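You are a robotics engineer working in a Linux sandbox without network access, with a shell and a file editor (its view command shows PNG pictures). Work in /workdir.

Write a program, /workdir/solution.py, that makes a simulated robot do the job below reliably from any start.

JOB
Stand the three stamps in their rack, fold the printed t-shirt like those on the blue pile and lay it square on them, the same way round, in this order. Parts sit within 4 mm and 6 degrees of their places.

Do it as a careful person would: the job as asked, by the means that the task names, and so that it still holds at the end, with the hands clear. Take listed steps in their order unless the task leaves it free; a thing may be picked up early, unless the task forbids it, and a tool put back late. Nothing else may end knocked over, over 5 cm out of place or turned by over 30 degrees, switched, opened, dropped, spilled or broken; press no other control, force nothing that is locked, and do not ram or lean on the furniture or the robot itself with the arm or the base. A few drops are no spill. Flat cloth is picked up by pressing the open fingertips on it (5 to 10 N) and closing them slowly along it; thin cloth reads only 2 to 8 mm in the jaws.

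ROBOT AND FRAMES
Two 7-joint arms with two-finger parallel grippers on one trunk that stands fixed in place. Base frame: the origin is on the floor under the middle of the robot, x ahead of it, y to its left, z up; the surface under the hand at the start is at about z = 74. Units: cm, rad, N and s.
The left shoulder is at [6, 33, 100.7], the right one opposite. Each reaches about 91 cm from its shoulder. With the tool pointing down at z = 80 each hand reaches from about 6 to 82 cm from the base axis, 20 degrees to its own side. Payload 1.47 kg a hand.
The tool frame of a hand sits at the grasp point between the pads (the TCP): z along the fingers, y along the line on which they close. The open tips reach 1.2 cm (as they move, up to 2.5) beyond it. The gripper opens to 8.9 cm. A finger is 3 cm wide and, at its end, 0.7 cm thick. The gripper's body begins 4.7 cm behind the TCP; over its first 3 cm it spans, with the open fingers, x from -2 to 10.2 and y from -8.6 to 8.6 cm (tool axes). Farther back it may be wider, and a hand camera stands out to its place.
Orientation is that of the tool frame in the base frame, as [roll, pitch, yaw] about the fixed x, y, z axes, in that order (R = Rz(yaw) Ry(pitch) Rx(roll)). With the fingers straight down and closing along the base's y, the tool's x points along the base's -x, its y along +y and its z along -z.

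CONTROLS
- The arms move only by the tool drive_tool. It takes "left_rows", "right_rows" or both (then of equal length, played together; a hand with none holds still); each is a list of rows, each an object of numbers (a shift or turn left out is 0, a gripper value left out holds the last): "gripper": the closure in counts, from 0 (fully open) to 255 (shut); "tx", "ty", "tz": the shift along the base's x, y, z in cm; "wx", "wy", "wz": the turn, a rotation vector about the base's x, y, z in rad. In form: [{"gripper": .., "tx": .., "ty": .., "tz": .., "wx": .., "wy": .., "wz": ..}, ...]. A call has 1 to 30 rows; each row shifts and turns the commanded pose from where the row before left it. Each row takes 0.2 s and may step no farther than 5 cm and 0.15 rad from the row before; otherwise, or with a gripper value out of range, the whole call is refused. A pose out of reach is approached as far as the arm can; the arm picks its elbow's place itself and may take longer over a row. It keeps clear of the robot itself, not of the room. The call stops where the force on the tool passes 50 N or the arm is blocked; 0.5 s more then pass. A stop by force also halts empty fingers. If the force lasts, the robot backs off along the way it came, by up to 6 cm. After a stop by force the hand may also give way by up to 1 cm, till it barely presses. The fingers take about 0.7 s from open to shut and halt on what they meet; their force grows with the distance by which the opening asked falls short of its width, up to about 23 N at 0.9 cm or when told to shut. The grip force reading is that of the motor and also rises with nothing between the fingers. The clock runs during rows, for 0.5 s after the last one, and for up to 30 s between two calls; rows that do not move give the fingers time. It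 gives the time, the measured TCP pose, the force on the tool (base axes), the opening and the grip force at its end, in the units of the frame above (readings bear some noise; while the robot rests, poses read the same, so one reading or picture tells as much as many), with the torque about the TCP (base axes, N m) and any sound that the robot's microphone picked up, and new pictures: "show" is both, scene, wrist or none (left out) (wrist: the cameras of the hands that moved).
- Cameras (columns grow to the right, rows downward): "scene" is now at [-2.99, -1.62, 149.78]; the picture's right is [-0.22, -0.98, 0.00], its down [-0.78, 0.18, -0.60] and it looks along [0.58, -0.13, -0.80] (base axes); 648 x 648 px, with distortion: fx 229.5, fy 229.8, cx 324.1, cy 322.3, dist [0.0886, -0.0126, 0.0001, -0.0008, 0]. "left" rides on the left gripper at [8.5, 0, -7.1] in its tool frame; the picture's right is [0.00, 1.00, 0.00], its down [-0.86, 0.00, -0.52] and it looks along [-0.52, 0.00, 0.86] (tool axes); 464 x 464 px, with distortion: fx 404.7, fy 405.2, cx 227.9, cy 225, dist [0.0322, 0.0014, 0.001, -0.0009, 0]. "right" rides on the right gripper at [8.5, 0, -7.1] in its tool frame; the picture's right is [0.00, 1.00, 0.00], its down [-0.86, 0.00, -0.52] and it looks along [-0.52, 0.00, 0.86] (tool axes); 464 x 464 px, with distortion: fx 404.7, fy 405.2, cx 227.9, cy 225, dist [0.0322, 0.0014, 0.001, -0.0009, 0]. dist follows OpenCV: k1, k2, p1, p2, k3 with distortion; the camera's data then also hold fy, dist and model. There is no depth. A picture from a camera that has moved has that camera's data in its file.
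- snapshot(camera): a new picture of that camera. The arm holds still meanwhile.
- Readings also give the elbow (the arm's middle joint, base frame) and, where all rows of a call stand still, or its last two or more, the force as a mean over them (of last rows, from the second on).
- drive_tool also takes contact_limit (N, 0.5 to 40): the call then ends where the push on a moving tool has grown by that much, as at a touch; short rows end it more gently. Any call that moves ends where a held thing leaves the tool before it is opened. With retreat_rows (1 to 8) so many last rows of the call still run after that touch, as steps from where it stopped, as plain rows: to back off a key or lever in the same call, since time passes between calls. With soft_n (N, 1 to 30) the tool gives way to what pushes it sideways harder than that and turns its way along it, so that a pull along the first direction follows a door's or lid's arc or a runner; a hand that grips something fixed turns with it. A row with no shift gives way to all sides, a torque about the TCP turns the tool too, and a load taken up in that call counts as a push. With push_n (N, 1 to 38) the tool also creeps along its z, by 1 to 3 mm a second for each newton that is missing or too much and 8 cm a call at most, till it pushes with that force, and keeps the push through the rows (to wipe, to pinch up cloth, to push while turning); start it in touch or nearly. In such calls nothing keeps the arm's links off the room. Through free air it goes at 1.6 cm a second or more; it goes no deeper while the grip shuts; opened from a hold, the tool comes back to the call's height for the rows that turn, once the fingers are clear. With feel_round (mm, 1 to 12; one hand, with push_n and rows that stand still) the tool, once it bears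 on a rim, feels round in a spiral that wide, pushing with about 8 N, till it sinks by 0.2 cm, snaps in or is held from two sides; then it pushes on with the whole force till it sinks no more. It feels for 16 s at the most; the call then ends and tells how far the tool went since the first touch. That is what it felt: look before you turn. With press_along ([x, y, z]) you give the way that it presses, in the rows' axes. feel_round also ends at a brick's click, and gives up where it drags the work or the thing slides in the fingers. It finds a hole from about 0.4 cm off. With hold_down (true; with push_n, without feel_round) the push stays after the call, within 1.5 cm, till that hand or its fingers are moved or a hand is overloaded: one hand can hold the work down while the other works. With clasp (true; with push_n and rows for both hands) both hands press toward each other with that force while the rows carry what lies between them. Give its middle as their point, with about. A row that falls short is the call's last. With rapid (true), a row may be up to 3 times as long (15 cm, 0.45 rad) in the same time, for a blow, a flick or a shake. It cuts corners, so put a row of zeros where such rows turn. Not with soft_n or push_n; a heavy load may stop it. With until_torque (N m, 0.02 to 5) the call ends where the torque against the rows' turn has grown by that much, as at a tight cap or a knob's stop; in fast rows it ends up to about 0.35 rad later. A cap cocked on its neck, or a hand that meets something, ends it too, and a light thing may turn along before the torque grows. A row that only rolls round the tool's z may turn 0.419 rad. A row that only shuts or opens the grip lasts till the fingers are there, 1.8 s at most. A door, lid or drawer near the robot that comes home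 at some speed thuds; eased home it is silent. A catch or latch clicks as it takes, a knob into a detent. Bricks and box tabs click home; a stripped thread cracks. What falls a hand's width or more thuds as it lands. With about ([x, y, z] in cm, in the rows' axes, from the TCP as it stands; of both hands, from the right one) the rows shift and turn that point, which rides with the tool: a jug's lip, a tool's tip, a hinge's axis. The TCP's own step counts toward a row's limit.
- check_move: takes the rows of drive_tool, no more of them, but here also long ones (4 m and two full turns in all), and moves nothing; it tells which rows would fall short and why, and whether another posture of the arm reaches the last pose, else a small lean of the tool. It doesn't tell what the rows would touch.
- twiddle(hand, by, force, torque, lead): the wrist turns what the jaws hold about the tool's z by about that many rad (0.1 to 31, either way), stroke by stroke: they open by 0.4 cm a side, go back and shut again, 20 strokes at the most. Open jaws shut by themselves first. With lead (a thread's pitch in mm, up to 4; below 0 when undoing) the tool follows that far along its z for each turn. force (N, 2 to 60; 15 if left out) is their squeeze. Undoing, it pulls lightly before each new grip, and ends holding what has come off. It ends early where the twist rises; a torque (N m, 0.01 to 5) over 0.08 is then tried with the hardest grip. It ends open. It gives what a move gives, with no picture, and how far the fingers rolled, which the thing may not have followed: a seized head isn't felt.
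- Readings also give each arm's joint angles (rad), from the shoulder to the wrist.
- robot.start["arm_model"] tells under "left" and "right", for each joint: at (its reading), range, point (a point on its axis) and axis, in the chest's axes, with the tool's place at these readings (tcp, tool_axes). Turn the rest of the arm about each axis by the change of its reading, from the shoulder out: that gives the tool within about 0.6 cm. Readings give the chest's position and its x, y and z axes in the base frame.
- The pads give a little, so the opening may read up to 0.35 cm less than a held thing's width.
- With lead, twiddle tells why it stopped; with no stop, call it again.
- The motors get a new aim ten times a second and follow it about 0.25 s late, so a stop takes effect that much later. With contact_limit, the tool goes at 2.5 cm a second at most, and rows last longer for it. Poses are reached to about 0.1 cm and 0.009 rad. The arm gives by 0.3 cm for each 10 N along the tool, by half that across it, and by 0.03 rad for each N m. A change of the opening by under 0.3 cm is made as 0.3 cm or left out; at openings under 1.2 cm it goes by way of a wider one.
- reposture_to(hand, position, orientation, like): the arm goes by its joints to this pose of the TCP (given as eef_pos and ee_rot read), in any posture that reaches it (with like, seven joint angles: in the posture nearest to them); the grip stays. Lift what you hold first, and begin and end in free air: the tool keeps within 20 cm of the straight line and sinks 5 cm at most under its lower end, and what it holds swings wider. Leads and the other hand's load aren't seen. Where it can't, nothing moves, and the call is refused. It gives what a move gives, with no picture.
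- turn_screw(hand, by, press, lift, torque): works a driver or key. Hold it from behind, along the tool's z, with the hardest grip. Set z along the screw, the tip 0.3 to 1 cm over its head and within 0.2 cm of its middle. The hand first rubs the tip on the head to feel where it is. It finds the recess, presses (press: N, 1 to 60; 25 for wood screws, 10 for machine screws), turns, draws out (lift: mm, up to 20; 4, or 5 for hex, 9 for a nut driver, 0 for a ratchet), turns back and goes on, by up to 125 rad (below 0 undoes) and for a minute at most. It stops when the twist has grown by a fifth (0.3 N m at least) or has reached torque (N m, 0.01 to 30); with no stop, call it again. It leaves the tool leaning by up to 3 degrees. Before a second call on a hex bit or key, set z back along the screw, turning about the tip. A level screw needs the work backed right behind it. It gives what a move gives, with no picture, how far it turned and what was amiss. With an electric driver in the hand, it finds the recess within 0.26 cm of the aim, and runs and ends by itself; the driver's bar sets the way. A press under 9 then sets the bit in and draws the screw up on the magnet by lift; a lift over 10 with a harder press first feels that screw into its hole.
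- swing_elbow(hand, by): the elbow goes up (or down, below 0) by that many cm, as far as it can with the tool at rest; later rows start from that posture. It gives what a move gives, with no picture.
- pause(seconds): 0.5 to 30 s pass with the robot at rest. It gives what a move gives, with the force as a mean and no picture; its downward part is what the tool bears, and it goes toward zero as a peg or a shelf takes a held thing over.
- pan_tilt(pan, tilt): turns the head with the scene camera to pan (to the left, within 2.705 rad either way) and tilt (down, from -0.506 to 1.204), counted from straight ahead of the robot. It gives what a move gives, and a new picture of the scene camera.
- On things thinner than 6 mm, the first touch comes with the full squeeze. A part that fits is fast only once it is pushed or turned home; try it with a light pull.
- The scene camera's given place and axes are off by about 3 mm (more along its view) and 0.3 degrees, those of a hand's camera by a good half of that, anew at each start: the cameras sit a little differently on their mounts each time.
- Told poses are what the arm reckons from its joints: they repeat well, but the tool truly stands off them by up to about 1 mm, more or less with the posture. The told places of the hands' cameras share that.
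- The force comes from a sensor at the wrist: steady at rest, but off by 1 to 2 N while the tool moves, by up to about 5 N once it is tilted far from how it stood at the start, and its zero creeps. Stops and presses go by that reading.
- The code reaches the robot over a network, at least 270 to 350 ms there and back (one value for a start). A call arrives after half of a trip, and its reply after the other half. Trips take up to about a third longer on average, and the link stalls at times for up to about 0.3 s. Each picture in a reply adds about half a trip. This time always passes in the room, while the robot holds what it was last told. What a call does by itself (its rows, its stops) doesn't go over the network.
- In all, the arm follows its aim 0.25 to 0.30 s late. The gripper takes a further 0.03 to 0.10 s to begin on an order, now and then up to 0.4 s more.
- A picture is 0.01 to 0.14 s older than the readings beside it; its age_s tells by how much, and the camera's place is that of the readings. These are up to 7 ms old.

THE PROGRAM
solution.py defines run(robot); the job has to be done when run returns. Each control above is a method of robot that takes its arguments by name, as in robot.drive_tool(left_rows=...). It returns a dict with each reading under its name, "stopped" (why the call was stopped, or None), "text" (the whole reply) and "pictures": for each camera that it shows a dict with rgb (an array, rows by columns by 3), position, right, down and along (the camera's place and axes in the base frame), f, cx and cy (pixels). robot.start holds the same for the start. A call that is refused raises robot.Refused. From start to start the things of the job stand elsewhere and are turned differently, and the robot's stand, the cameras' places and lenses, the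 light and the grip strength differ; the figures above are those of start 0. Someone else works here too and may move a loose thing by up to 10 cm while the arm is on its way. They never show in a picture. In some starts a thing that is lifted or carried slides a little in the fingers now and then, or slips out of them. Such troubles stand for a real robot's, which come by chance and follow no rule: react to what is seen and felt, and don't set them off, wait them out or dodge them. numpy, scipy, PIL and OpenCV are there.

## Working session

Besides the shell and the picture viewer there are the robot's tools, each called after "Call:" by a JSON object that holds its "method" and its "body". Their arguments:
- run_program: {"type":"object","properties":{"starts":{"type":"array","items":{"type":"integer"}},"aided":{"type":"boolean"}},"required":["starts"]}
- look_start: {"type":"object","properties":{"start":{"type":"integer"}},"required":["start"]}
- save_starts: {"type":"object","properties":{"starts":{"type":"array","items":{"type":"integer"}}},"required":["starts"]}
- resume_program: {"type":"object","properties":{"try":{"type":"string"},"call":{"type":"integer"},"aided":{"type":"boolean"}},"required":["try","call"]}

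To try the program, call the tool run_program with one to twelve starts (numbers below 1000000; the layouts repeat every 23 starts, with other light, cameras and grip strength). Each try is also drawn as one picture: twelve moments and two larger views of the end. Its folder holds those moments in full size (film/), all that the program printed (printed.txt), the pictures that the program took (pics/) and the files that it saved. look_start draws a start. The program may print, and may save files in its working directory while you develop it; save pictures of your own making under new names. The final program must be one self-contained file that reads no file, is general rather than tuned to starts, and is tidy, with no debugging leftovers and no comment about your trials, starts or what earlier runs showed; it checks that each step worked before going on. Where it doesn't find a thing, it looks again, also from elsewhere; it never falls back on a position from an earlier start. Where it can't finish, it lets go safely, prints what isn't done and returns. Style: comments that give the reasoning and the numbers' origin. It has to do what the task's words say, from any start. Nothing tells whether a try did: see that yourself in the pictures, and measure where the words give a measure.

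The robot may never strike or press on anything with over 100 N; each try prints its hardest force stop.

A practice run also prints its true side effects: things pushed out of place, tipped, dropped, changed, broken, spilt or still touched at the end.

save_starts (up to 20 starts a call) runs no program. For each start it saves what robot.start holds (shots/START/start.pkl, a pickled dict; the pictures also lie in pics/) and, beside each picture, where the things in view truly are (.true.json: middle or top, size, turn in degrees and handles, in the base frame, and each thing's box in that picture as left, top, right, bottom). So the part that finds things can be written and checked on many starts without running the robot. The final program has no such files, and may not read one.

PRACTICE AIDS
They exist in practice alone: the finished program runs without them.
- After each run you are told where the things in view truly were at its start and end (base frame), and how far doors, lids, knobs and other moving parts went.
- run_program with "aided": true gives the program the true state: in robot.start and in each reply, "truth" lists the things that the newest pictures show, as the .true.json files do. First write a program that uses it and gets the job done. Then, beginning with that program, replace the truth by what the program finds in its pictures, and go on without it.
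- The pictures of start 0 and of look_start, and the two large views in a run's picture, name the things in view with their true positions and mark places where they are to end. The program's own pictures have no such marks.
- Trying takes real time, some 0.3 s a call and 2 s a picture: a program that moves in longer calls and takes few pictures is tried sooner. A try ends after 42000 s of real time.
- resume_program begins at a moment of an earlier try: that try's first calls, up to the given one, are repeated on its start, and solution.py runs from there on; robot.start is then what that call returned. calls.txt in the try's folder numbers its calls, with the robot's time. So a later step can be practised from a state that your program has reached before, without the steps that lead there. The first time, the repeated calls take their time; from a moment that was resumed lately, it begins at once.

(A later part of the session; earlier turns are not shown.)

```bash
cd /workdir && cat dev/p2_stamps.py
```

```text
# ----------------------------------------------------------------------- seeing stamps

# Sizes as close hand pictures show them, as boxes (half x, half y, bottom, top) in each
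# thing's own axes, whose origin is the middle of its underside.
STAMP_BLOCK = (2.3, 2.0, 0.0, 1.6)
STAMP_HANDLE = (1.0, 1.4, 1.6, 4.6)
STAMP_SHAPE = [box_corners(*STAMP_BLOCK), box_corners(*STAMP_HANDLE)]
# Its edges (half x, half y, height, corner): the block's are rounded by about 1.5 mm and the
# handle's by 4 mm, so they show a little inside the boxes.
STAMP_RINGS = ((2.25, 1.95, 0.03, 0.25), (2.26, 1.96, 1.55, 0.25), (0.92, 1.32, 4.45, 0.45))
RACK = (3.3, 9.6, 0.0, 2.0)
RACK_SHAPE = [box_corners(*RACK)]
POCKET = (2.4, 2.1, 0.0, 1.0)  # so a stamp has 1 mm of play on each side
POCKET_FLOORS = ((0, -6.2, 1.0), (0, 0, 1.0), (0, 6.2, 1.0))
RIM = TABLE + RACK[3]


def pockets_of(rack):
    return [Place(*floor, rack.yaw) for floor in rack.to_base(POCKET_FLOORS)]


def fallen_shape(turn, tilt):
    """The wood that shows of a fallen stamp whose handle points along the place's x. Its face
    is rubber, which leaves the handle and the upper side of the block."""
    block, handle = ((corners - (0, 0, STAMP_BLOCK[3])) @ spin([0, 0, turn]) @ spin([0, -tilt, 0])
                     for corners in STAMP_SHAPE)
    upper_side = block[np.argsort(block[:, 2])[4:]]
    return [corners - (0, 0, block[:, 2].min()) for corners in (upper_side, handle)]


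def match_outline(plan, evidence, shape, near, within, turns=180):
    """Search turns and places up to `within` from `near` for where a wooden thing's outline
    fits best. `evidence` is 1 on wood, -1 off it and 0 where that is not known. Gives the
    place and the share of the thing's area that agrees, less any wood just around it."""
    best = (None, -1.0)
    allowed = np.linalg.norm(plan.points[..., :2] - near[:2], axis=-1) <= within
    centre = np.round((near - plan.corner)[:2] * plan.scale).astype(int)
    for yaw in range(0, turns, 5):
        inside = plan.silhouette(Place(*plan.to_base(centre)[:2], near[2], yaw), shape)
        around = plan.grown(inside, 1.0)
        left, top, width, height = cv2.boundingRect(around.astype(np.uint8))
        window = np.s_[top:top + height, left:left + width]
        anchor = (int(centre[0] - left), int(centre[1] - top))
        agrees, spills = (cv2.filter2D(image, -1, mask[window].astype(np.float32), anchor=anchor,
                                       borderType=cv2.BORDER_CONSTANT)
                          for image, mask in ((evidence, inside),
                                              (np.maximum(evidence, 0), around & ~inside)))
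        score = np.where(allowed, (agrees - spills) / inside.sum(), -1)
        cell = np.unravel_index(score.argmax(), score.shape)
        if score[cell] > best[1]:
            best = (Place(*plan.points[cell][:2], near[2], yaw), score[cell])
    return best


def evidence_of_wood(plan, table):
    """The floor is wooden too, so nothing is known where it is the background."""
    known = plan.seen & table.holds(plan.picture.onto_level(plan.points, TABLE))
    return (known * (2.0 * plan.wood() - 1)).astype(np.float32)


def ring(half_x, half_y, z, trim):
    """Edge marks every 1.5 mm along a level rectangle's sides, leaving out `trim` at each
    corner. A mark is two points close together, which give its place and direction."""
    marks = []
    for side in (-1, 1):
        marks += [[(side * half_x, y, z), (side * half_x, y + 0.05, z)]
                  for y in np.arange(trim - half_y, half_y - trim, 0.15)]
        marks += [[(x, side * half_y, z), (x + 0.05, side * half_y, z)]
                  for x in np.arange(trim - half_x, half_x - trim, 0.15)]
    return np.array(marks)


def hidden_by(picture, points, place, box, margin):
    """Which points have the box, grown by `margin`, between them and the camera."""
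    eye = place.to_own(picture.origin)
    rays = place.to_own(points) - eye
    corners = box_corners(*box)
    hits = (np.stack([corners[0] - margin, corners[-1] + margin])[:, None] - eye) / (rays + 1e-9)
    enters, leaves = hits.min(axis=0).max(axis=1), hits.max(axis=0).min(axis=1)
    return (enters < leaves) & (enters < 1)


def stamp_marks(picture, stamp):
    """The stamp's edges that the camera sees."""
    marks = stamp.to_base(np.concatenate([ring(*sizes) for sizes in STAMP_RINGS]))
    return marks[~hidden_by(picture, marks[:, 0], stamp, STAMP_BLOCK, -0.07)
                 & ~hidden_by(picture, marks[:, 0], stamp, STAMP_HANDLE, -0.2)]


def rack_marks(picture, rack, stamps=()):
    """The rack's edges that the camera sees: its top and foot, the pockets' rims and floors."""
    marks = rack.to_base(np.concatenate([ring(*RACK[:2], z, 0.15) for z in RACK[2:]]))
    marks = [marks[~hidden_by(picture, marks[:, 0], rack, RACK, -0.01)]]
    for pocket in pockets_of(rack):
        floor, rim = (pocket.to_base(ring(*POCKET[:2], z, 0.15)) for z in POCKET[2:])
        at_rim = pocket.to_own(picture.onto_level(floor[:, 0], rim[0, 0, 2]))
        marks += [rim, floor[(np.abs(at_rim[:, :2]) < POCKET[:2]).all(axis=1)]]
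    marks = np.concatenate(marks)
    for stamp, box in product(stamps, (STAMP_BLOCK, STAMP_HANDLE)):
        marks = marks[~hidden_by(picture, marks[:, 0], stamp, box, 0.25)]
    return marks


def fit_edges(picture, place, marks, slack, turn_slack=0.0):
    """Shift a thing by up to `slack` and turn it by up to `turn_slack` until its edge marks lie
    on the picture's edges. Gives the new place and the edges' mean strength there (0 to 1)."""
    marks = marks[sample(picture.clear, picture.project(marks[:, 0])) > 0.99]
    if len(marks) < 20:
        return place, 0.0
    along = np.diff(picture.project(marks), axis=1)[:, 0]
    along /= np.linalg.norm(along, axis=1, keepdims=True)
    own = place.to_own(marks[:, 0])
    # A first grid of 1.5 pixels cannot step over an edge; two finer ones follow.
    step = 1.5 * np.linalg.norm(place.pos - picture.origin) / picture.focal[0]
    turn_step = np.degrees(step / np.abs(own[:, :2]).max())
    counts = int(np.ceil(slack / step)), int(np.ceil(turn_slack / turn_step))
    for _ in range(3):
        shifts, turns = (size * np.arange(-count, count + 1)
                         for size, count in zip((step, turn_step), counts))
        shifts = np.array(list(product(shifts, shifts, [0])))
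        trials = []
        for turn in turns:
            turned = place._replace(yaw=place.yaw + turn)
            pixels = picture.project(turned.to_base(own) + shifts[:, None])
            strengths = picture.edge_strength(pixels, along).mean(axis=1)
            trials.append((strengths.max(), turned.shifted(shifts[strengths.argmax()])))
        strength, place = max(trials)
        step, turn_step, counts = step / 3, turn_step / 3, (2, 2 if turn_slack else 0)
    return place, strength


def fit_stamp(picture, stamp, slack, turn_slack=0.0):
    return fit_edges(picture, stamp, stamp_marks(picture, stamp), slack, turn_slack)


def spot_rack(picture, table, near, within):
    """The rack's rough place, or None."""
    plan = Plan(picture, (*near[:2], RIM), within + 14, 2 if within > 20 else 4)
    rack, score = match_outline(plan, evidence_of_wood(plan, table), RACK_SHAPE,
                                np.array([*near[:2], TABLE]), within)
    return rack if score > 0.45 else None


def spot_loose_stamps(picture, table, rack, seated):
    """Rough places of stamp-sized pieces of wood outside the rack, the clearest first."""
    plan = Plan(picture, (60, 0, RIM), 65, 3)
    light = plan.of(picture.light)
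    # The shirts' print is as red as wood, but much lighter than a stamp (0.9 under the table).
    wood = evidence_of_wood(plan, table) > 0
    wood &= ndimage.gaussian_filter(light, 1) < np.median(light[plan.bare()]) - 0.45
    wood &= ~plan.grown(plan.silhouette(rack, RACK_SHAPE), 1.0)
    for pocket in seated:
        wood &= ~plan.grown(plan.silhouette(pocket, STAMP_SHAPE), 1.0)
    # Jars stand along the wall, beyond any reach with the fingers down.
    wood &= np.abs(flat(plan.points - SHOULDER["left"])) < 84
    depth = ndimage.gaussian_filter(ndimage.distance_transform_edt(wood) / plan.scale, 1.0)
    spots = []
    # A standing stamp is 2 cm deep, a fallen one 1 cm, and less if its face hides its handle.
    while depth.max() > 0.55 and len(spots) < 5:
        spots.append(plan.points[np.unravel_index(depth.argmax(), depth.shape)])
        depth[np.linalg.norm(plan.points - spots[-1], axis=-1) < 3.8] = 0
    return spots


def spot_stamp(picture, table, rack, near):
    """The place of the stamp at about `near` (None if there is none) and whether it stands."""
    plan, near = Plan(picture, (*near[:2], RIM), 10, 8), np.array([*near[:2], TABLE])
    evidence = evidence_of_wood(plan, table)
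    evidence *= ~plan.grown(plan.silhouette(rack, RACK_SHAPE), 0.3)
    stamp, outline = match_outline(plan, evidence, STAMP_SHAPE, near, 3.0)
    stamp, edges = max((fit_stamp(picture, stamp._replace(yaw=stamp.yaw + turn), 0.3, 6)
                        for turn in (0, 90)), key=lambda fit: fit[1])
    note('spot_stamp', stamp, outline, edges)  #DEV
    if min(outline, edges) > 0.56:  # a fallen stamp shares about half of either at most
        return stamp, True
    # It rests on one of the block's sides, or on an edge of the block and one of the handle.
    stamp, outline = max((match_outline(plan, evidence, fallen_shape(*lie), near, 3.0, 360)
                          for lie in ((0, 90), (0, 115), (90, 102))), key=lambda fit: fit[1])
    note('fallen', stamp, outline)  #DEV
    return (stamp if outline > 0.35 else None), False


def spot_change(before, after):
    """The middle of a stamp-sized change on the rack between two (picture, rack) pairs, or None.
    Both were taken from the same place over the rack, so the hand's shadow cancels."""
    grid = np.stack(np.meshgrid(np.arange(-7, 7, 0.2), np.arange(-13, 13, 0.2), [3.0]), -1)[:, :, 0]
    change, seen = 0, 1
    for sign, (picture, rack) in zip((-1, 1), (before, after)):
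        pixels = picture.project(rack.to_base(grid))
        change += sign * sample(picture.light, pixels)
        seen *= sample(picture.clear, pixels) > 0.99
    changed = seen * (np.abs(change - np.median(change)) > 0.15)
    share = ndimage.gaussian_filter(changed.astype(float), 7)  # 1.4 cm
    share *= (np.abs(grid[..., :2]) < RACK[:2]).all(axis=-1)
    middle = after[1].to_base(grid[np.unravel_index(share.argmax(), share.shape)])
    note('on rack', share.max(), middle)  #DEV
    return middle if share.max() > 0.62 else None  # a stamp fills 0.7 of that blur


def holds_stamp(picture, pocket):
    """A seated stamp shows its handle's top; the grain of an empty floor scores half that."""
    top = pocket.to_base(ring(*STAMP_RINGS[-1]))
    strength = fit_edges(picture, pocket, top, 0.1)[1]
    note('handle', strength)  #DEV
    return strength > 0.34


# ---------------------------------------------------------------------- placing stamps

class StampJob:
    """Puts the stamps into the rack with the left hand, on whose side they stand."""

    HAND = "left"
    CARRY = 7.6  # a carried stamp's height: 2 cm over the handles of those in the rack

    def __init__(self, arms, table):
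        self.arms, self.table = arms, table
        self.rack = None
        self.filled = []  # indices of the pockets that hold a stamp
        # A picture of the rack with only seated stamps on it, the rack's place and their number.
        self.tidy_view = None

    @property
    def seated(self):
        return [pockets_of(self.rack)[index] for index in self.filled]

    def run(self):
        """Each round looks at how things stand, and then does one thing about it."""
        in_vain = 0
        for rounds_left in range(23, -1, -1):  # a stamp that drops may take four more rounds
            stray = self.inspect_rack()
            if len(self.filled) == 3:
                return
            if rounds_left == 0 or in_vain == 2:
                break
            if stray is not None and self.take_off_rack(stray):
                continue
            stamp, stands = self.find_stamp(rounds_left)
            if stands:
                self.transfer(stamp)
            elif stamp is not None:
                self.stand_up(stamp)
            else:
                in_vain += 1
        raise Trouble(f"only {len(self.filled)} of the stamps are in the rack")

    def overviews(self):
        """Pictures to search in: first the head's, then the hand's from several places."""
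        self.arms.park(self.HAND)
        yield self.arms.picture("scene")
        for back, right in ((22, 35), (22, 55), (22, 18), (40, 35)):
            point = np.array([self.table.front + back, self.table.left - right, TABLE])
            yield self.look_at(point, 45)

    def look_at(self, point, distance, across=None):
        """`across` is the yaw of a thing whose y axis should run across the picture."""
        yaw = bearing(point - SHOULDER[self.HAND]) + 125  # keeps the wrist off its ends
        if across is not None:
            yaw += wrap(across - yaw, 180)
        return self.arms.look_down(self.HAND, point, distance, yaw)

    def rack_guesses(self):
        if self.rack is not None:
            yield self.rack
        for picture in self.overviews():
            rack = spot_rack(picture, self.table, (60, 15), 50)
            if rack is not None:
                yield rack

    def inspect_rack(self):
        """Measure the rack from close above and check the stamps that were put in it. Gives the
        spot where one has dropped onto it, or None."""
        self.arms.open_wide(self.HAND)
        for guess in self.rack_guesses():
            picture = self.look_at(guess.pos, 30, across=guess.yaw)
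            rack = spot_rack(picture, self.table, guess, 3.0)
            if rack is None:
                continue
            rack = rack._replace(yaw=guess.yaw + wrap(rack.yaw - guess.yaw, 180))
            stamps = [pockets_of(rack)[index] for index in self.filled]
            rack, fit = fit_edges(picture, rack, rack_marks(picture, rack, stamps), 0.7, 4)
            note('rack', rack, fit)  #DEV
            if fit > 0.4:
                self.rack = rack
                if self.tidy_view is None:
                    self.filled = list(range(3))
                sure = [index for index, pocket in zip(self.filled, self.seated)
                        if holds_stamp(picture, pocket)]
                if self.tidy_view is None or len(sure) > self.tidy_view[2]:
                    self.tidy_view = picture, rack, len(sure)
                self.filled = sure
                return spot_change(self.tidy_view[:2], (picture, rack))
        raise Trouble("the rack was not found")

    def find_stamp(self, turn):
        """A loose stamp (or None) and whether it stands. One may be in the way of the wide grip
        on a fallen one, so those that stand come first, and the fallen ones take turns."""
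< truncated lines 300-304 >
... stands:
                    return stamp, True
                if stamp is not None:
                    fallen.append(stamp)
            if fallen:
                return fallen[turn % len(fallen)], False
        return None, False

    @staticmethod
    def grip_on(stamp, turn, lean):
        """The hand's pose on a stamp's handle, the lowest corner of the tips 5 mm over the
        block. The fingers shut along the stamp's y at a `turn` of 0 or 180, else along x."""
        rot = tool(stamp.yaw + turn, lean)
        tips = 0.5 + 1.2 * abs(np.sin(np.radians(lean))) + STAMP_BLOCK[3]
        middle = stamp.pos + (0, 0, tips + 1.1 * np.cos(np.radians(lean)))
        return Waypoint(middle - (tip_length(0) - 1.1) * rot[:, 2], rot)

    def choose_grip(self, stamp, pocket):
        """The grip that reaches both stamp and pocket with the least lean and turning, or None.
        A far place is reached by leaning, and the stamp stays upright if both leans are alike."""
        options = []
        for turn, flip, lean in product(range(0, 360, 90), (0, 180), (0, -12, 12, -22, 20, -35)):
            ends = (self.grip_on(stamp, turn, lean), self.grip_on(pocket, turn + flip, lean))
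            rolls = [wrist_roll(self.HAND, way) for way in ends]
            need = max(stretch(self.HAND, raised(way, height))
                       for way in ends for height in (0, self.CARRY))
            if need < MAX_STRETCH and max(np.abs(rolls)) < 150:
                cost = 5 * abs(lean) + abs(rolls[0] - rolls[1]) + 0.3 * max(np.abs(rolls))
                options.append((cost, turn, flip, lean))
        return min(options)[1:] if options else None

    def transfer(self, stamp):
        """One go at bringing a stamp to a pocket. The caller looks at what came of it."""
        # The farthest pocket first: a leaning hand then has no stamp beneath it.
        index = max((index for index in range(3) if index not in self.filled), key=lambda index:
                    np.linalg.norm(pockets_of(self.rack)[index].pos - SHOULDER[self.HAND]))
        grip = self.choose_grip(stamp, pockets_of(self.rack)[index])
        if grip is None:
            self.bring_near(stamp)
            return
        turn, flip, lean = grip
        note('grip', index, turn, flip, lean)  #DEV
        handle = 2 * STAMP_HANDLE[1 if turn % 180 == 0 else 0]
        held = self.pick(stamp, turn, lean, handle)
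        if held and self.insert(held, index, turn + flip, lean):
            self.filled.append(index)
        elif held and held.is_held():
            self.set_down(self.grip_on(stamp, turn, lean))
        self.let_go()

    def let_go(self):
        opening = min(self.arms.opening(self.HAND) + 1.4, FULL_OPENING)
        now = self.arms.pose(self.HAND)._replace(opening=opening)
        self.arms.move(self.HAND, now, now, now, raised(now, 4, step=2), raised(now, 12))

    def rehandle(self, grip, wish):
        """Come down on a fallen stamp with the fingers wide, and set it down with the hand's
        pose near to `wish`. False if they shut on nothing."""
        arms, opening = self.arms, 7.5
        arms.travel(self.HAND, drawn_in(self.HAND, raised(grip, 12)._replace(opening=opening)))
        if not arms.move(self.HAND, raised(grip, 6), grip, contact_limit=4):
            # The tips have landed on something, and would jam on it as they reach out in shutting.
            room = tip_length(0) - tip_length(opening) + 0.2
            arms.move(self.HAND, raised(arms.pose(self.HAND), room))
        # The fingers shut slowly and the hand gives way, in case a tip rides up a sloping side.
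        widths = [*np.arange(opening, 1, -0.5), 0, 0]
        shut = arms.move(self.HAND, *[arms.pose(self.HAND)._replace(opening=width)
                                      for width in widths], soft_n=4)
        caught = shut and 1.5 < arms.opening(self.HAND) < opening - 0.5
        if caught:
            self.set_down(wish)
        self.let_go()
        return caught

    def easiest_grip(self, place, turns):
        """The grip at one of `turns` that the arm reaches with the least lean."""
        grips = [self.grip_on(place, turn, lean)
                 for lean, turn in product((0, -15, 15, -30, 25, -45), turns)]
        return first_in_reach(self.HAND, [grip for grip in grips
                                          if abs(wrist_roll(self.HAND, grip)) < 120], spare=1)

    def stand_up(self, stamp):
        """Take a fallen stamp by the sides of its block and tip it back by 80 degrees, from
        where it settles on its face. The camera lets the hand lean 25 degrees to its side."""
        middle = stamp.to_base((0, 0, 2.1))
        grip, tipped = (Waypoint(middle - 1.2 * rot[:, 2], rot)
                        for rot in (tool(stamp.yaw + 180, lean) for lean in (25, -55)))
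        if abs(wrist_roll(self.HAND, grip)) < 140 and stretch(self.HAND, grip) < MAX_STRETCH:
            self.rehandle(grip, tipped)
        else:
            # 1.2 cm lower than on a standing stamp, the tips are 9 mm over the table.
            self.bring_near(stamp.shifted((0, 0, -1.2)))

    def bring_near(self, stamp):
        """Put a stamp where the next round can deal with it: across the arm's line, and 58 cm
        from the shoulder at most, which leaves the wrist 11 cm for leaning."""
        grip = self.easiest_grip(stamp, (0, 180, 90, 270))
        outward = (stamp.pos - SHOULDER[self.HAND]) * (1, 1, 0)
        nearer = grip.pos + min(0, 58 / np.linalg.norm(outward) - 1) * outward
        wishes = [Waypoint(nearer, spin([0, 0, bearing(outward) + side - stamp.yaw]) @ grip.rot)
                  for side in (-90, 90)]
        self.rehandle(grip, min(wishes, key=lambda way: abs(
            wrist_roll(self.HAND, way) - wrist_roll(self.HAND, grip) / 2)))

    def take_off_rack(self, spot):
        """Bring a stamp that has dropped onto the rack back to the table, however it lies. The
        fingers shut across the rack, clear of the stamps in it. False if they catch nothing."""
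        # Tips that slip over the edge of a block would wedge on its top. Set as for a stamp on
        # the rim, they take any standing one by its handle, and a lying one by half its block.
        grip = self.easiest_grip(Place(*spot[:2], RIM, self.rack.yaw), (-90, 90))
        return self.rehandle(grip, raised(grip, TABLE - RIM))

    def pick(self, stamp, turn, lean, handle):
        """Shut the fingers on the handle. Gives the held stamp, or None if it is not there."""
        arms, opening = self.arms, handle + 1.8
        arms.travel(self.HAND, drawn_in(self.HAND, raised(self.grip_on(stamp, turn, lean), 11)))
        above = raised(self.grip_on(stamp, turn, lean), self.CARRY, step=1.5)
        arms.move(self.HAND, above._replace(opening=opening), above, show="wrist")
        # The rack will be seen from this same height, so the camera's own error cancels.
        stamp, fit = fit_stamp(arms.picture(self.HAND), stamp, 0.6, 4)
        note('pick', stamp, fit)  #DEV
        if fit < 0.42:
            return None
        grip = self.grip_on(stamp, turn, lean)
        if not arms.move(self.HAND, raised(grip, 3.5), grip, contact_limit=5, show="wrist"):
            return None
        # Someone may have moved it meanwhile.
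        if fit_stamp(arms.picture(self.HAND), stamp, 0.2)[1] < 0.35:
            return None
        arms.move(self.HAND, *[arms.pose(self.HAND)._replace(opening=width)
                               for width in (handle + 0.6, handle - 0.2, 0, 0)], show="wrist")
        if abs(arms.opening(self.HAND) - handle) > 0.35:
            return None
        # Shutting has moved the stamp to the middle between the fingers, and only that way.
        picture, across = arms.picture(self.HAND), grip.rot[:, 1]
        centred, _ = fit_stamp(picture, stamp, 0.5)
        held = HeldStamp(arms, self.HAND, picture,
                         stamp.shifted((centred.pos - stamp.pos) @ across * across))
        note('held', held.offset, (centred.pos - stamp.pos) @ grip.rot, _)  #DEV
        return held

    def carry_to(self, goal):
        """Carry at a level by rows, turning the way round that the wrist allows."""
        start = self.arms.pose(self.HAND)
        turn = bearing(goal.rot[:, 1]) - bearing(start.rot[:, 1])
        by_wrist = MIRROR[self.HAND] * (wrist_roll(self.HAND, start) - wrist_roll(self.HAND, goal))
        turn = by_wrist + wrap(turn - by_wrist)
        lifted = raised(start, goal.pos[2] - start.pos[2], step=1.5)
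        path = [Waypoint(lifted.pos + share * (goal.pos - lifted.pos),
                         spin([0, 0, share * turn]) @ start.rot, step=2.5)
                for share in (1 / 3, 2 / 3, 1)]
        if dev_drop(self, lifted, path): return False  #DEV
        return self.arms.move(self.HAND, lifted, *path, goal, goal, show="wrist")

    def insert(self, held, index, turn, lean):
        """Bring the held stamp down into a pocket. False if it is not seated."""
        arms = self.arms
        # Of the four corners to lead with, first those that the arm reaches best.
        corners = sorted(product((-1, 1), (-1, 1), [0]), key=lambda corner: stretch(
            self.HAND, self.way_in(self.grip_on(pockets_of(self.rack)[index], turn, lean),
                                   pockets_of(self.rack)[index], corner)[0]))
        for corner in corners[:2]:
            pockets = pockets_of(self.rack)
            above = self.grip_on(pockets[index]._replace(z=TABLE + self.CARRY), turn, lean)
            arrived = self.carry_to(above)
            picture = arms.picture(self.HAND)
            if not arrived or not held.is_held() or abs(held.slid_by(picture)) > 0.15:
                return False
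            marks = rack_marks(picture, self.rack, [held.place()] + self.seated)
            marks = marks[np.linalg.norm(marks[:, 0] - pockets[index].pos, axis=1) < 8]
            pocket, fit = fit_edges(picture, pockets[index], marks, 0.8)
            note('pocket', pocket.pos - pockets[index].pos, fit)  #DEV
            if fit < 0.42:
                return False
            arms.move(self.HAND, *self.way_in(held.pose_for(pocket), pocket, corner),
                      contact_limit=6, show="wrist")
            if not held.is_held():
                return False
            height = held.place().z - held.slid_by(arms.picture(self.HAND)) - pocket.z
            note('down', height, corner)  #DEV
            if abs(height) < 0.35:
                return True
        return False

    @staticmethod
    def way_in(seated, pocket, corner):
        """The hand's path to its pose `seated`. The play is no more than the arm's own error,
        so the stamp goes in corner first: tilted, it dips that corner in well clear of the
        walls, slides it into the pocket's corner, comes upright about it and sinks."""
        pivot = pocket.to_base(np.multiply(corner, STAMP_BLOCK[:3]))
        axis = np.cross((0, 0, 1), spin([0, 0, pocket.yaw]) @ corner)

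        def way(slope, from_walls, depth, step):
            turn = spin(slope * axis)
            target = pocket.to_base(np.multiply(corner, np.subtract(POCKET[:3], from_walls))
                                    + (0, 0, POCKET[3] - depth))
            return Waypoint(target + turn @ (seated.pos - pivot), turn @ seated.rot, step=step)

        # With a slope of 9 degrees and that corner 3.5 mm deep, the other corners stay 2.5 mm
        # over the rim. Each waypoint comes twice, as the arm would cut the corners otherwise.
        ways = (way(9, 0.55, -0.5, 1.5), way(9, 0.55, 0.35, 0.4), way(9, -0.05, 0.35, 0.3),
                way(0, -0.03, 0.35, 0.25), way(0, 0.02, 1.4, 0.25))
        return [way for way in ways for _ in range(2)]

    def set_down(self, wish):
        """Lower the held stamp until it touches, with the hand's pose as near to `wish` as bare
        table and the arm allow. A leaning hand needs room under its body too."""
        plan = Plan(self.arms.picture("scene"), (*wish.pos[:2], TABLE), 35, 1)
        bare = plan.bare() & self.table.holds(plan.points)
        low = ~plan.grown(~ndimage.binary_closing(bare | plan.cloth()), 5) * 1.0
        options = [(np.inf, wish)]
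        for spot, turn in product(plan.points[~plan.grown(~bare, 5)][::3], range(-180, 180, 30)):
            way = Waypoint(np.array([*spot[:2], wish.pos[2]]), spin([0, 0, turn]) @ wish.rot)
            body = spot - np.outer((7, 14), way.rot[:, 2] * (1, 1, 0))
            # Under 25 cm of stretch the elbow is bent as far as it goes.
            if (25 < stretch(self.HAND, way) < MAX_STRETCH - 2
                    and abs(wrist_roll(self.HAND, way)) < 120
                    and sample(low, plan.to_cells(body)).all()):
                options.append((np.linalg.norm(way.pos - wish.pos) + 0.1 * abs(turn), way))
        way = min(options, key=lambda option: option[0])[1]
        self.carry_to(raised(way, self.CARRY))
        if self.arms.opening(self.HAND) > 1:  # else it has slipped out on the way
            self.arms.move(self.HAND, raised(way, -0.5, step=0.28), contact_limit=4)


class HeldStamp:
    """A stamp that rides with the hand."""

    def __init__(self, arms, hand, picture, stamp):
        self.arms, self.hand = arms, hand
        pose = arms.pose(hand)
        self.opening = arms.opening(hand)
        self.offset = (stamp.pos - pose.pos) @ pose.rot
        # The flat pads have squared the stamp to the fingers.
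        self.turn = 90 * round((stamp.yaw - bearing(pose.rot[:, 1])) / 90)
        shape = np.zeros(picture.light.shape, np.uint8)
        fill_hull(shape, picture.project(stamp.to_base(STAMP_SHAPE[1])))
        shape = (ndimage.binary_dilation(shape, iterations=5)
                 & ndimage.binary_erosion(picture.clear, iterations=4))
        self.pixels = np.argwhere(shape)[:, ::-1].astype(float)
        self.edges = self.level_edges(picture, 0)

    def level_edges(self, picture, rows):
        return picture.edge_strength(self.pixels + (0, rows), np.array([[1.0, 0.0]]))

    def slid_by(self, picture):
        """How far the stamp has slid down. The camera rides with the hand, so the stamp's edges
        stay put unless it does; a centimetre moves the handle's up by about 25 rows."""
        shift = max(range(-60, 2), key=lambda rows:
                    np.corrcoef(self.edges, self.level_edges(picture, rows))[0, 1])
        note('slid', shift)  #DEV
        return -shift / 25

    def is_held(self):
        return abs(self.arms.opening(self.hand) - self.opening) < 0.4

    def place(self):
        pose = self.arms.pose(self.hand)
        return Place(*(pose.pos + pose.rot @ self.offset), bearing(pose.rot[:, 1]) + self.turn)

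    def pose_for(self, goal):
        """The hand's pose that has the stamp at `goal`, or half a turn from it."""
        pose, now = self.arms.pose(self.hand), self.place()
        turn = spin([0, 0, wrap(goal.yaw - now.yaw, 180)])
        return Waypoint(goal.pos + turn @ (pose.pos - now.pos), turn @ pose.rot)
```

```bash
cd /workdir/dev && cat sheet3.py; cat rid.py; ls ../runs/066_start1089
```

```text
from util import *
import sys,glob,os
from PIL import Image
ims=[]
for R in sys.argv[2:]:
  for f in sorted(glob.glob(R+f'/pics/*_{sys.argv[1]}.png'))[1:]:
        im=np.array(Image.open(f).convert('RGB').resize((180,180))); im=(255*(im/255)**.7).astype(np.uint8).copy()
        cv2.putText(im,R[-3:]+' '+os.path.basename(f)[:3],(3,14),0,.5,(255,0,0),1); ims.append(im)
  while len(ims)%9: ims.append(ims[0]*0)
save('a.png',grid(ims,9))
import sys; sys.path.insert(0,'/workdir/dev')
from util import *
import cur as S
def shirt(f,tc,z):
    p=loadpic(f); P=S.Picture(p,tc); P.clear[280:,:75]=0; P.clear[280:,-85:]=0
    aim=p['position']+(z-p['position'][2])/p['along'][2]*p['along']
    return P,p,min(S.find_shirts(S.Plan(P,aim,42,6)),key=lambda s:np.linalg.norm(s.place.pos-aim)).point_collar(0)
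ims=[]
for D in sorted(sum([glob.glob(f'../runs/{r}_start*') for r in sys.argv[1:]],[])):
    if D[-3:] in('126','154','156') and D[8:11]<'059': continue
    tc=S.Picture(loadpic(sorted(glob.glob(D+'/pics/*_right.png'))[1])).table_colour()
    fs=sorted(glob.glob(D+'/pics/*_right.png'))
    pile=shirt(fs[1],tc,S.PILE_TOP)[2].centre
    # pictures taken from the same place as the last one
    last=loadpic(fs[-1])['position']; on=[f for f in fs[-4:] if np.linalg.norm(loadpic(f)['position']-last)<.3]
    out=D[-3:]
    for f in (on[0],on[-1]):
        P,p,sh=shirt(f,tc,S.PILE_TOP+1.5)
        w=[np.ptp(sh.place._replace(yaw=pile.yaw+a).to_own(sh.dots)[:,1]) for a in (20,0,-22,-35,-50)]
        hull=cv2.contourArea(cv2.convexHull(sh.dots[:,:2].astype(np.float32)))
        o=pile.to_own(sh.place.to_base(sh.rim)); out+=f'  | w{sh.print_width(pile.yaw-22):.1f} ahead {-o[np.abs(o[:,1])<3,0].min()-11.45:.1f} {-o[:,0].min()-11.45:.1f} print {np.round(pile.to_own(sh.place.pos)[:2]+(3.8,0),1)} back {o[:,0].max()-11.45:.1f}'
        g=np.arange(-14,14,.125); pts=pile._replace(z=S.PILE_TOP+1.5).to_base(np.stack([*np.meshgrid(-g,-g,indexing='ij'),np.zeros((len(g),len(g)))],-1))
        uv=P.project(pts).astype(np.float32); im=cv2.remap(p['rgb'],uv[...,0],uv[...,1],cv2.INTER_CUBIC)
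        im=(255*(im/255)**.7).astype(np.uint8); cv2.putText(im,D[-3:],(3,14),0,.5,(255,0,0),2); ims.append(im)
    print(out)
save('a.png',grid(ims,8))
calls.txt
film
film.png
pics
printed.txt
solution.py
```

```bash
cd /workdir/dev && python sheet3.py left ../runs/066_start1089 ../runs/066_start1086 && cp a.png a1.png && python sheet3.py left ../runs/066_start1070 ../runs/066_start1037 && cp a.png a2.png && python sheet3.py left ../runs/066_start1021 && cp a.png a3.png
```

```text
(no output)
```

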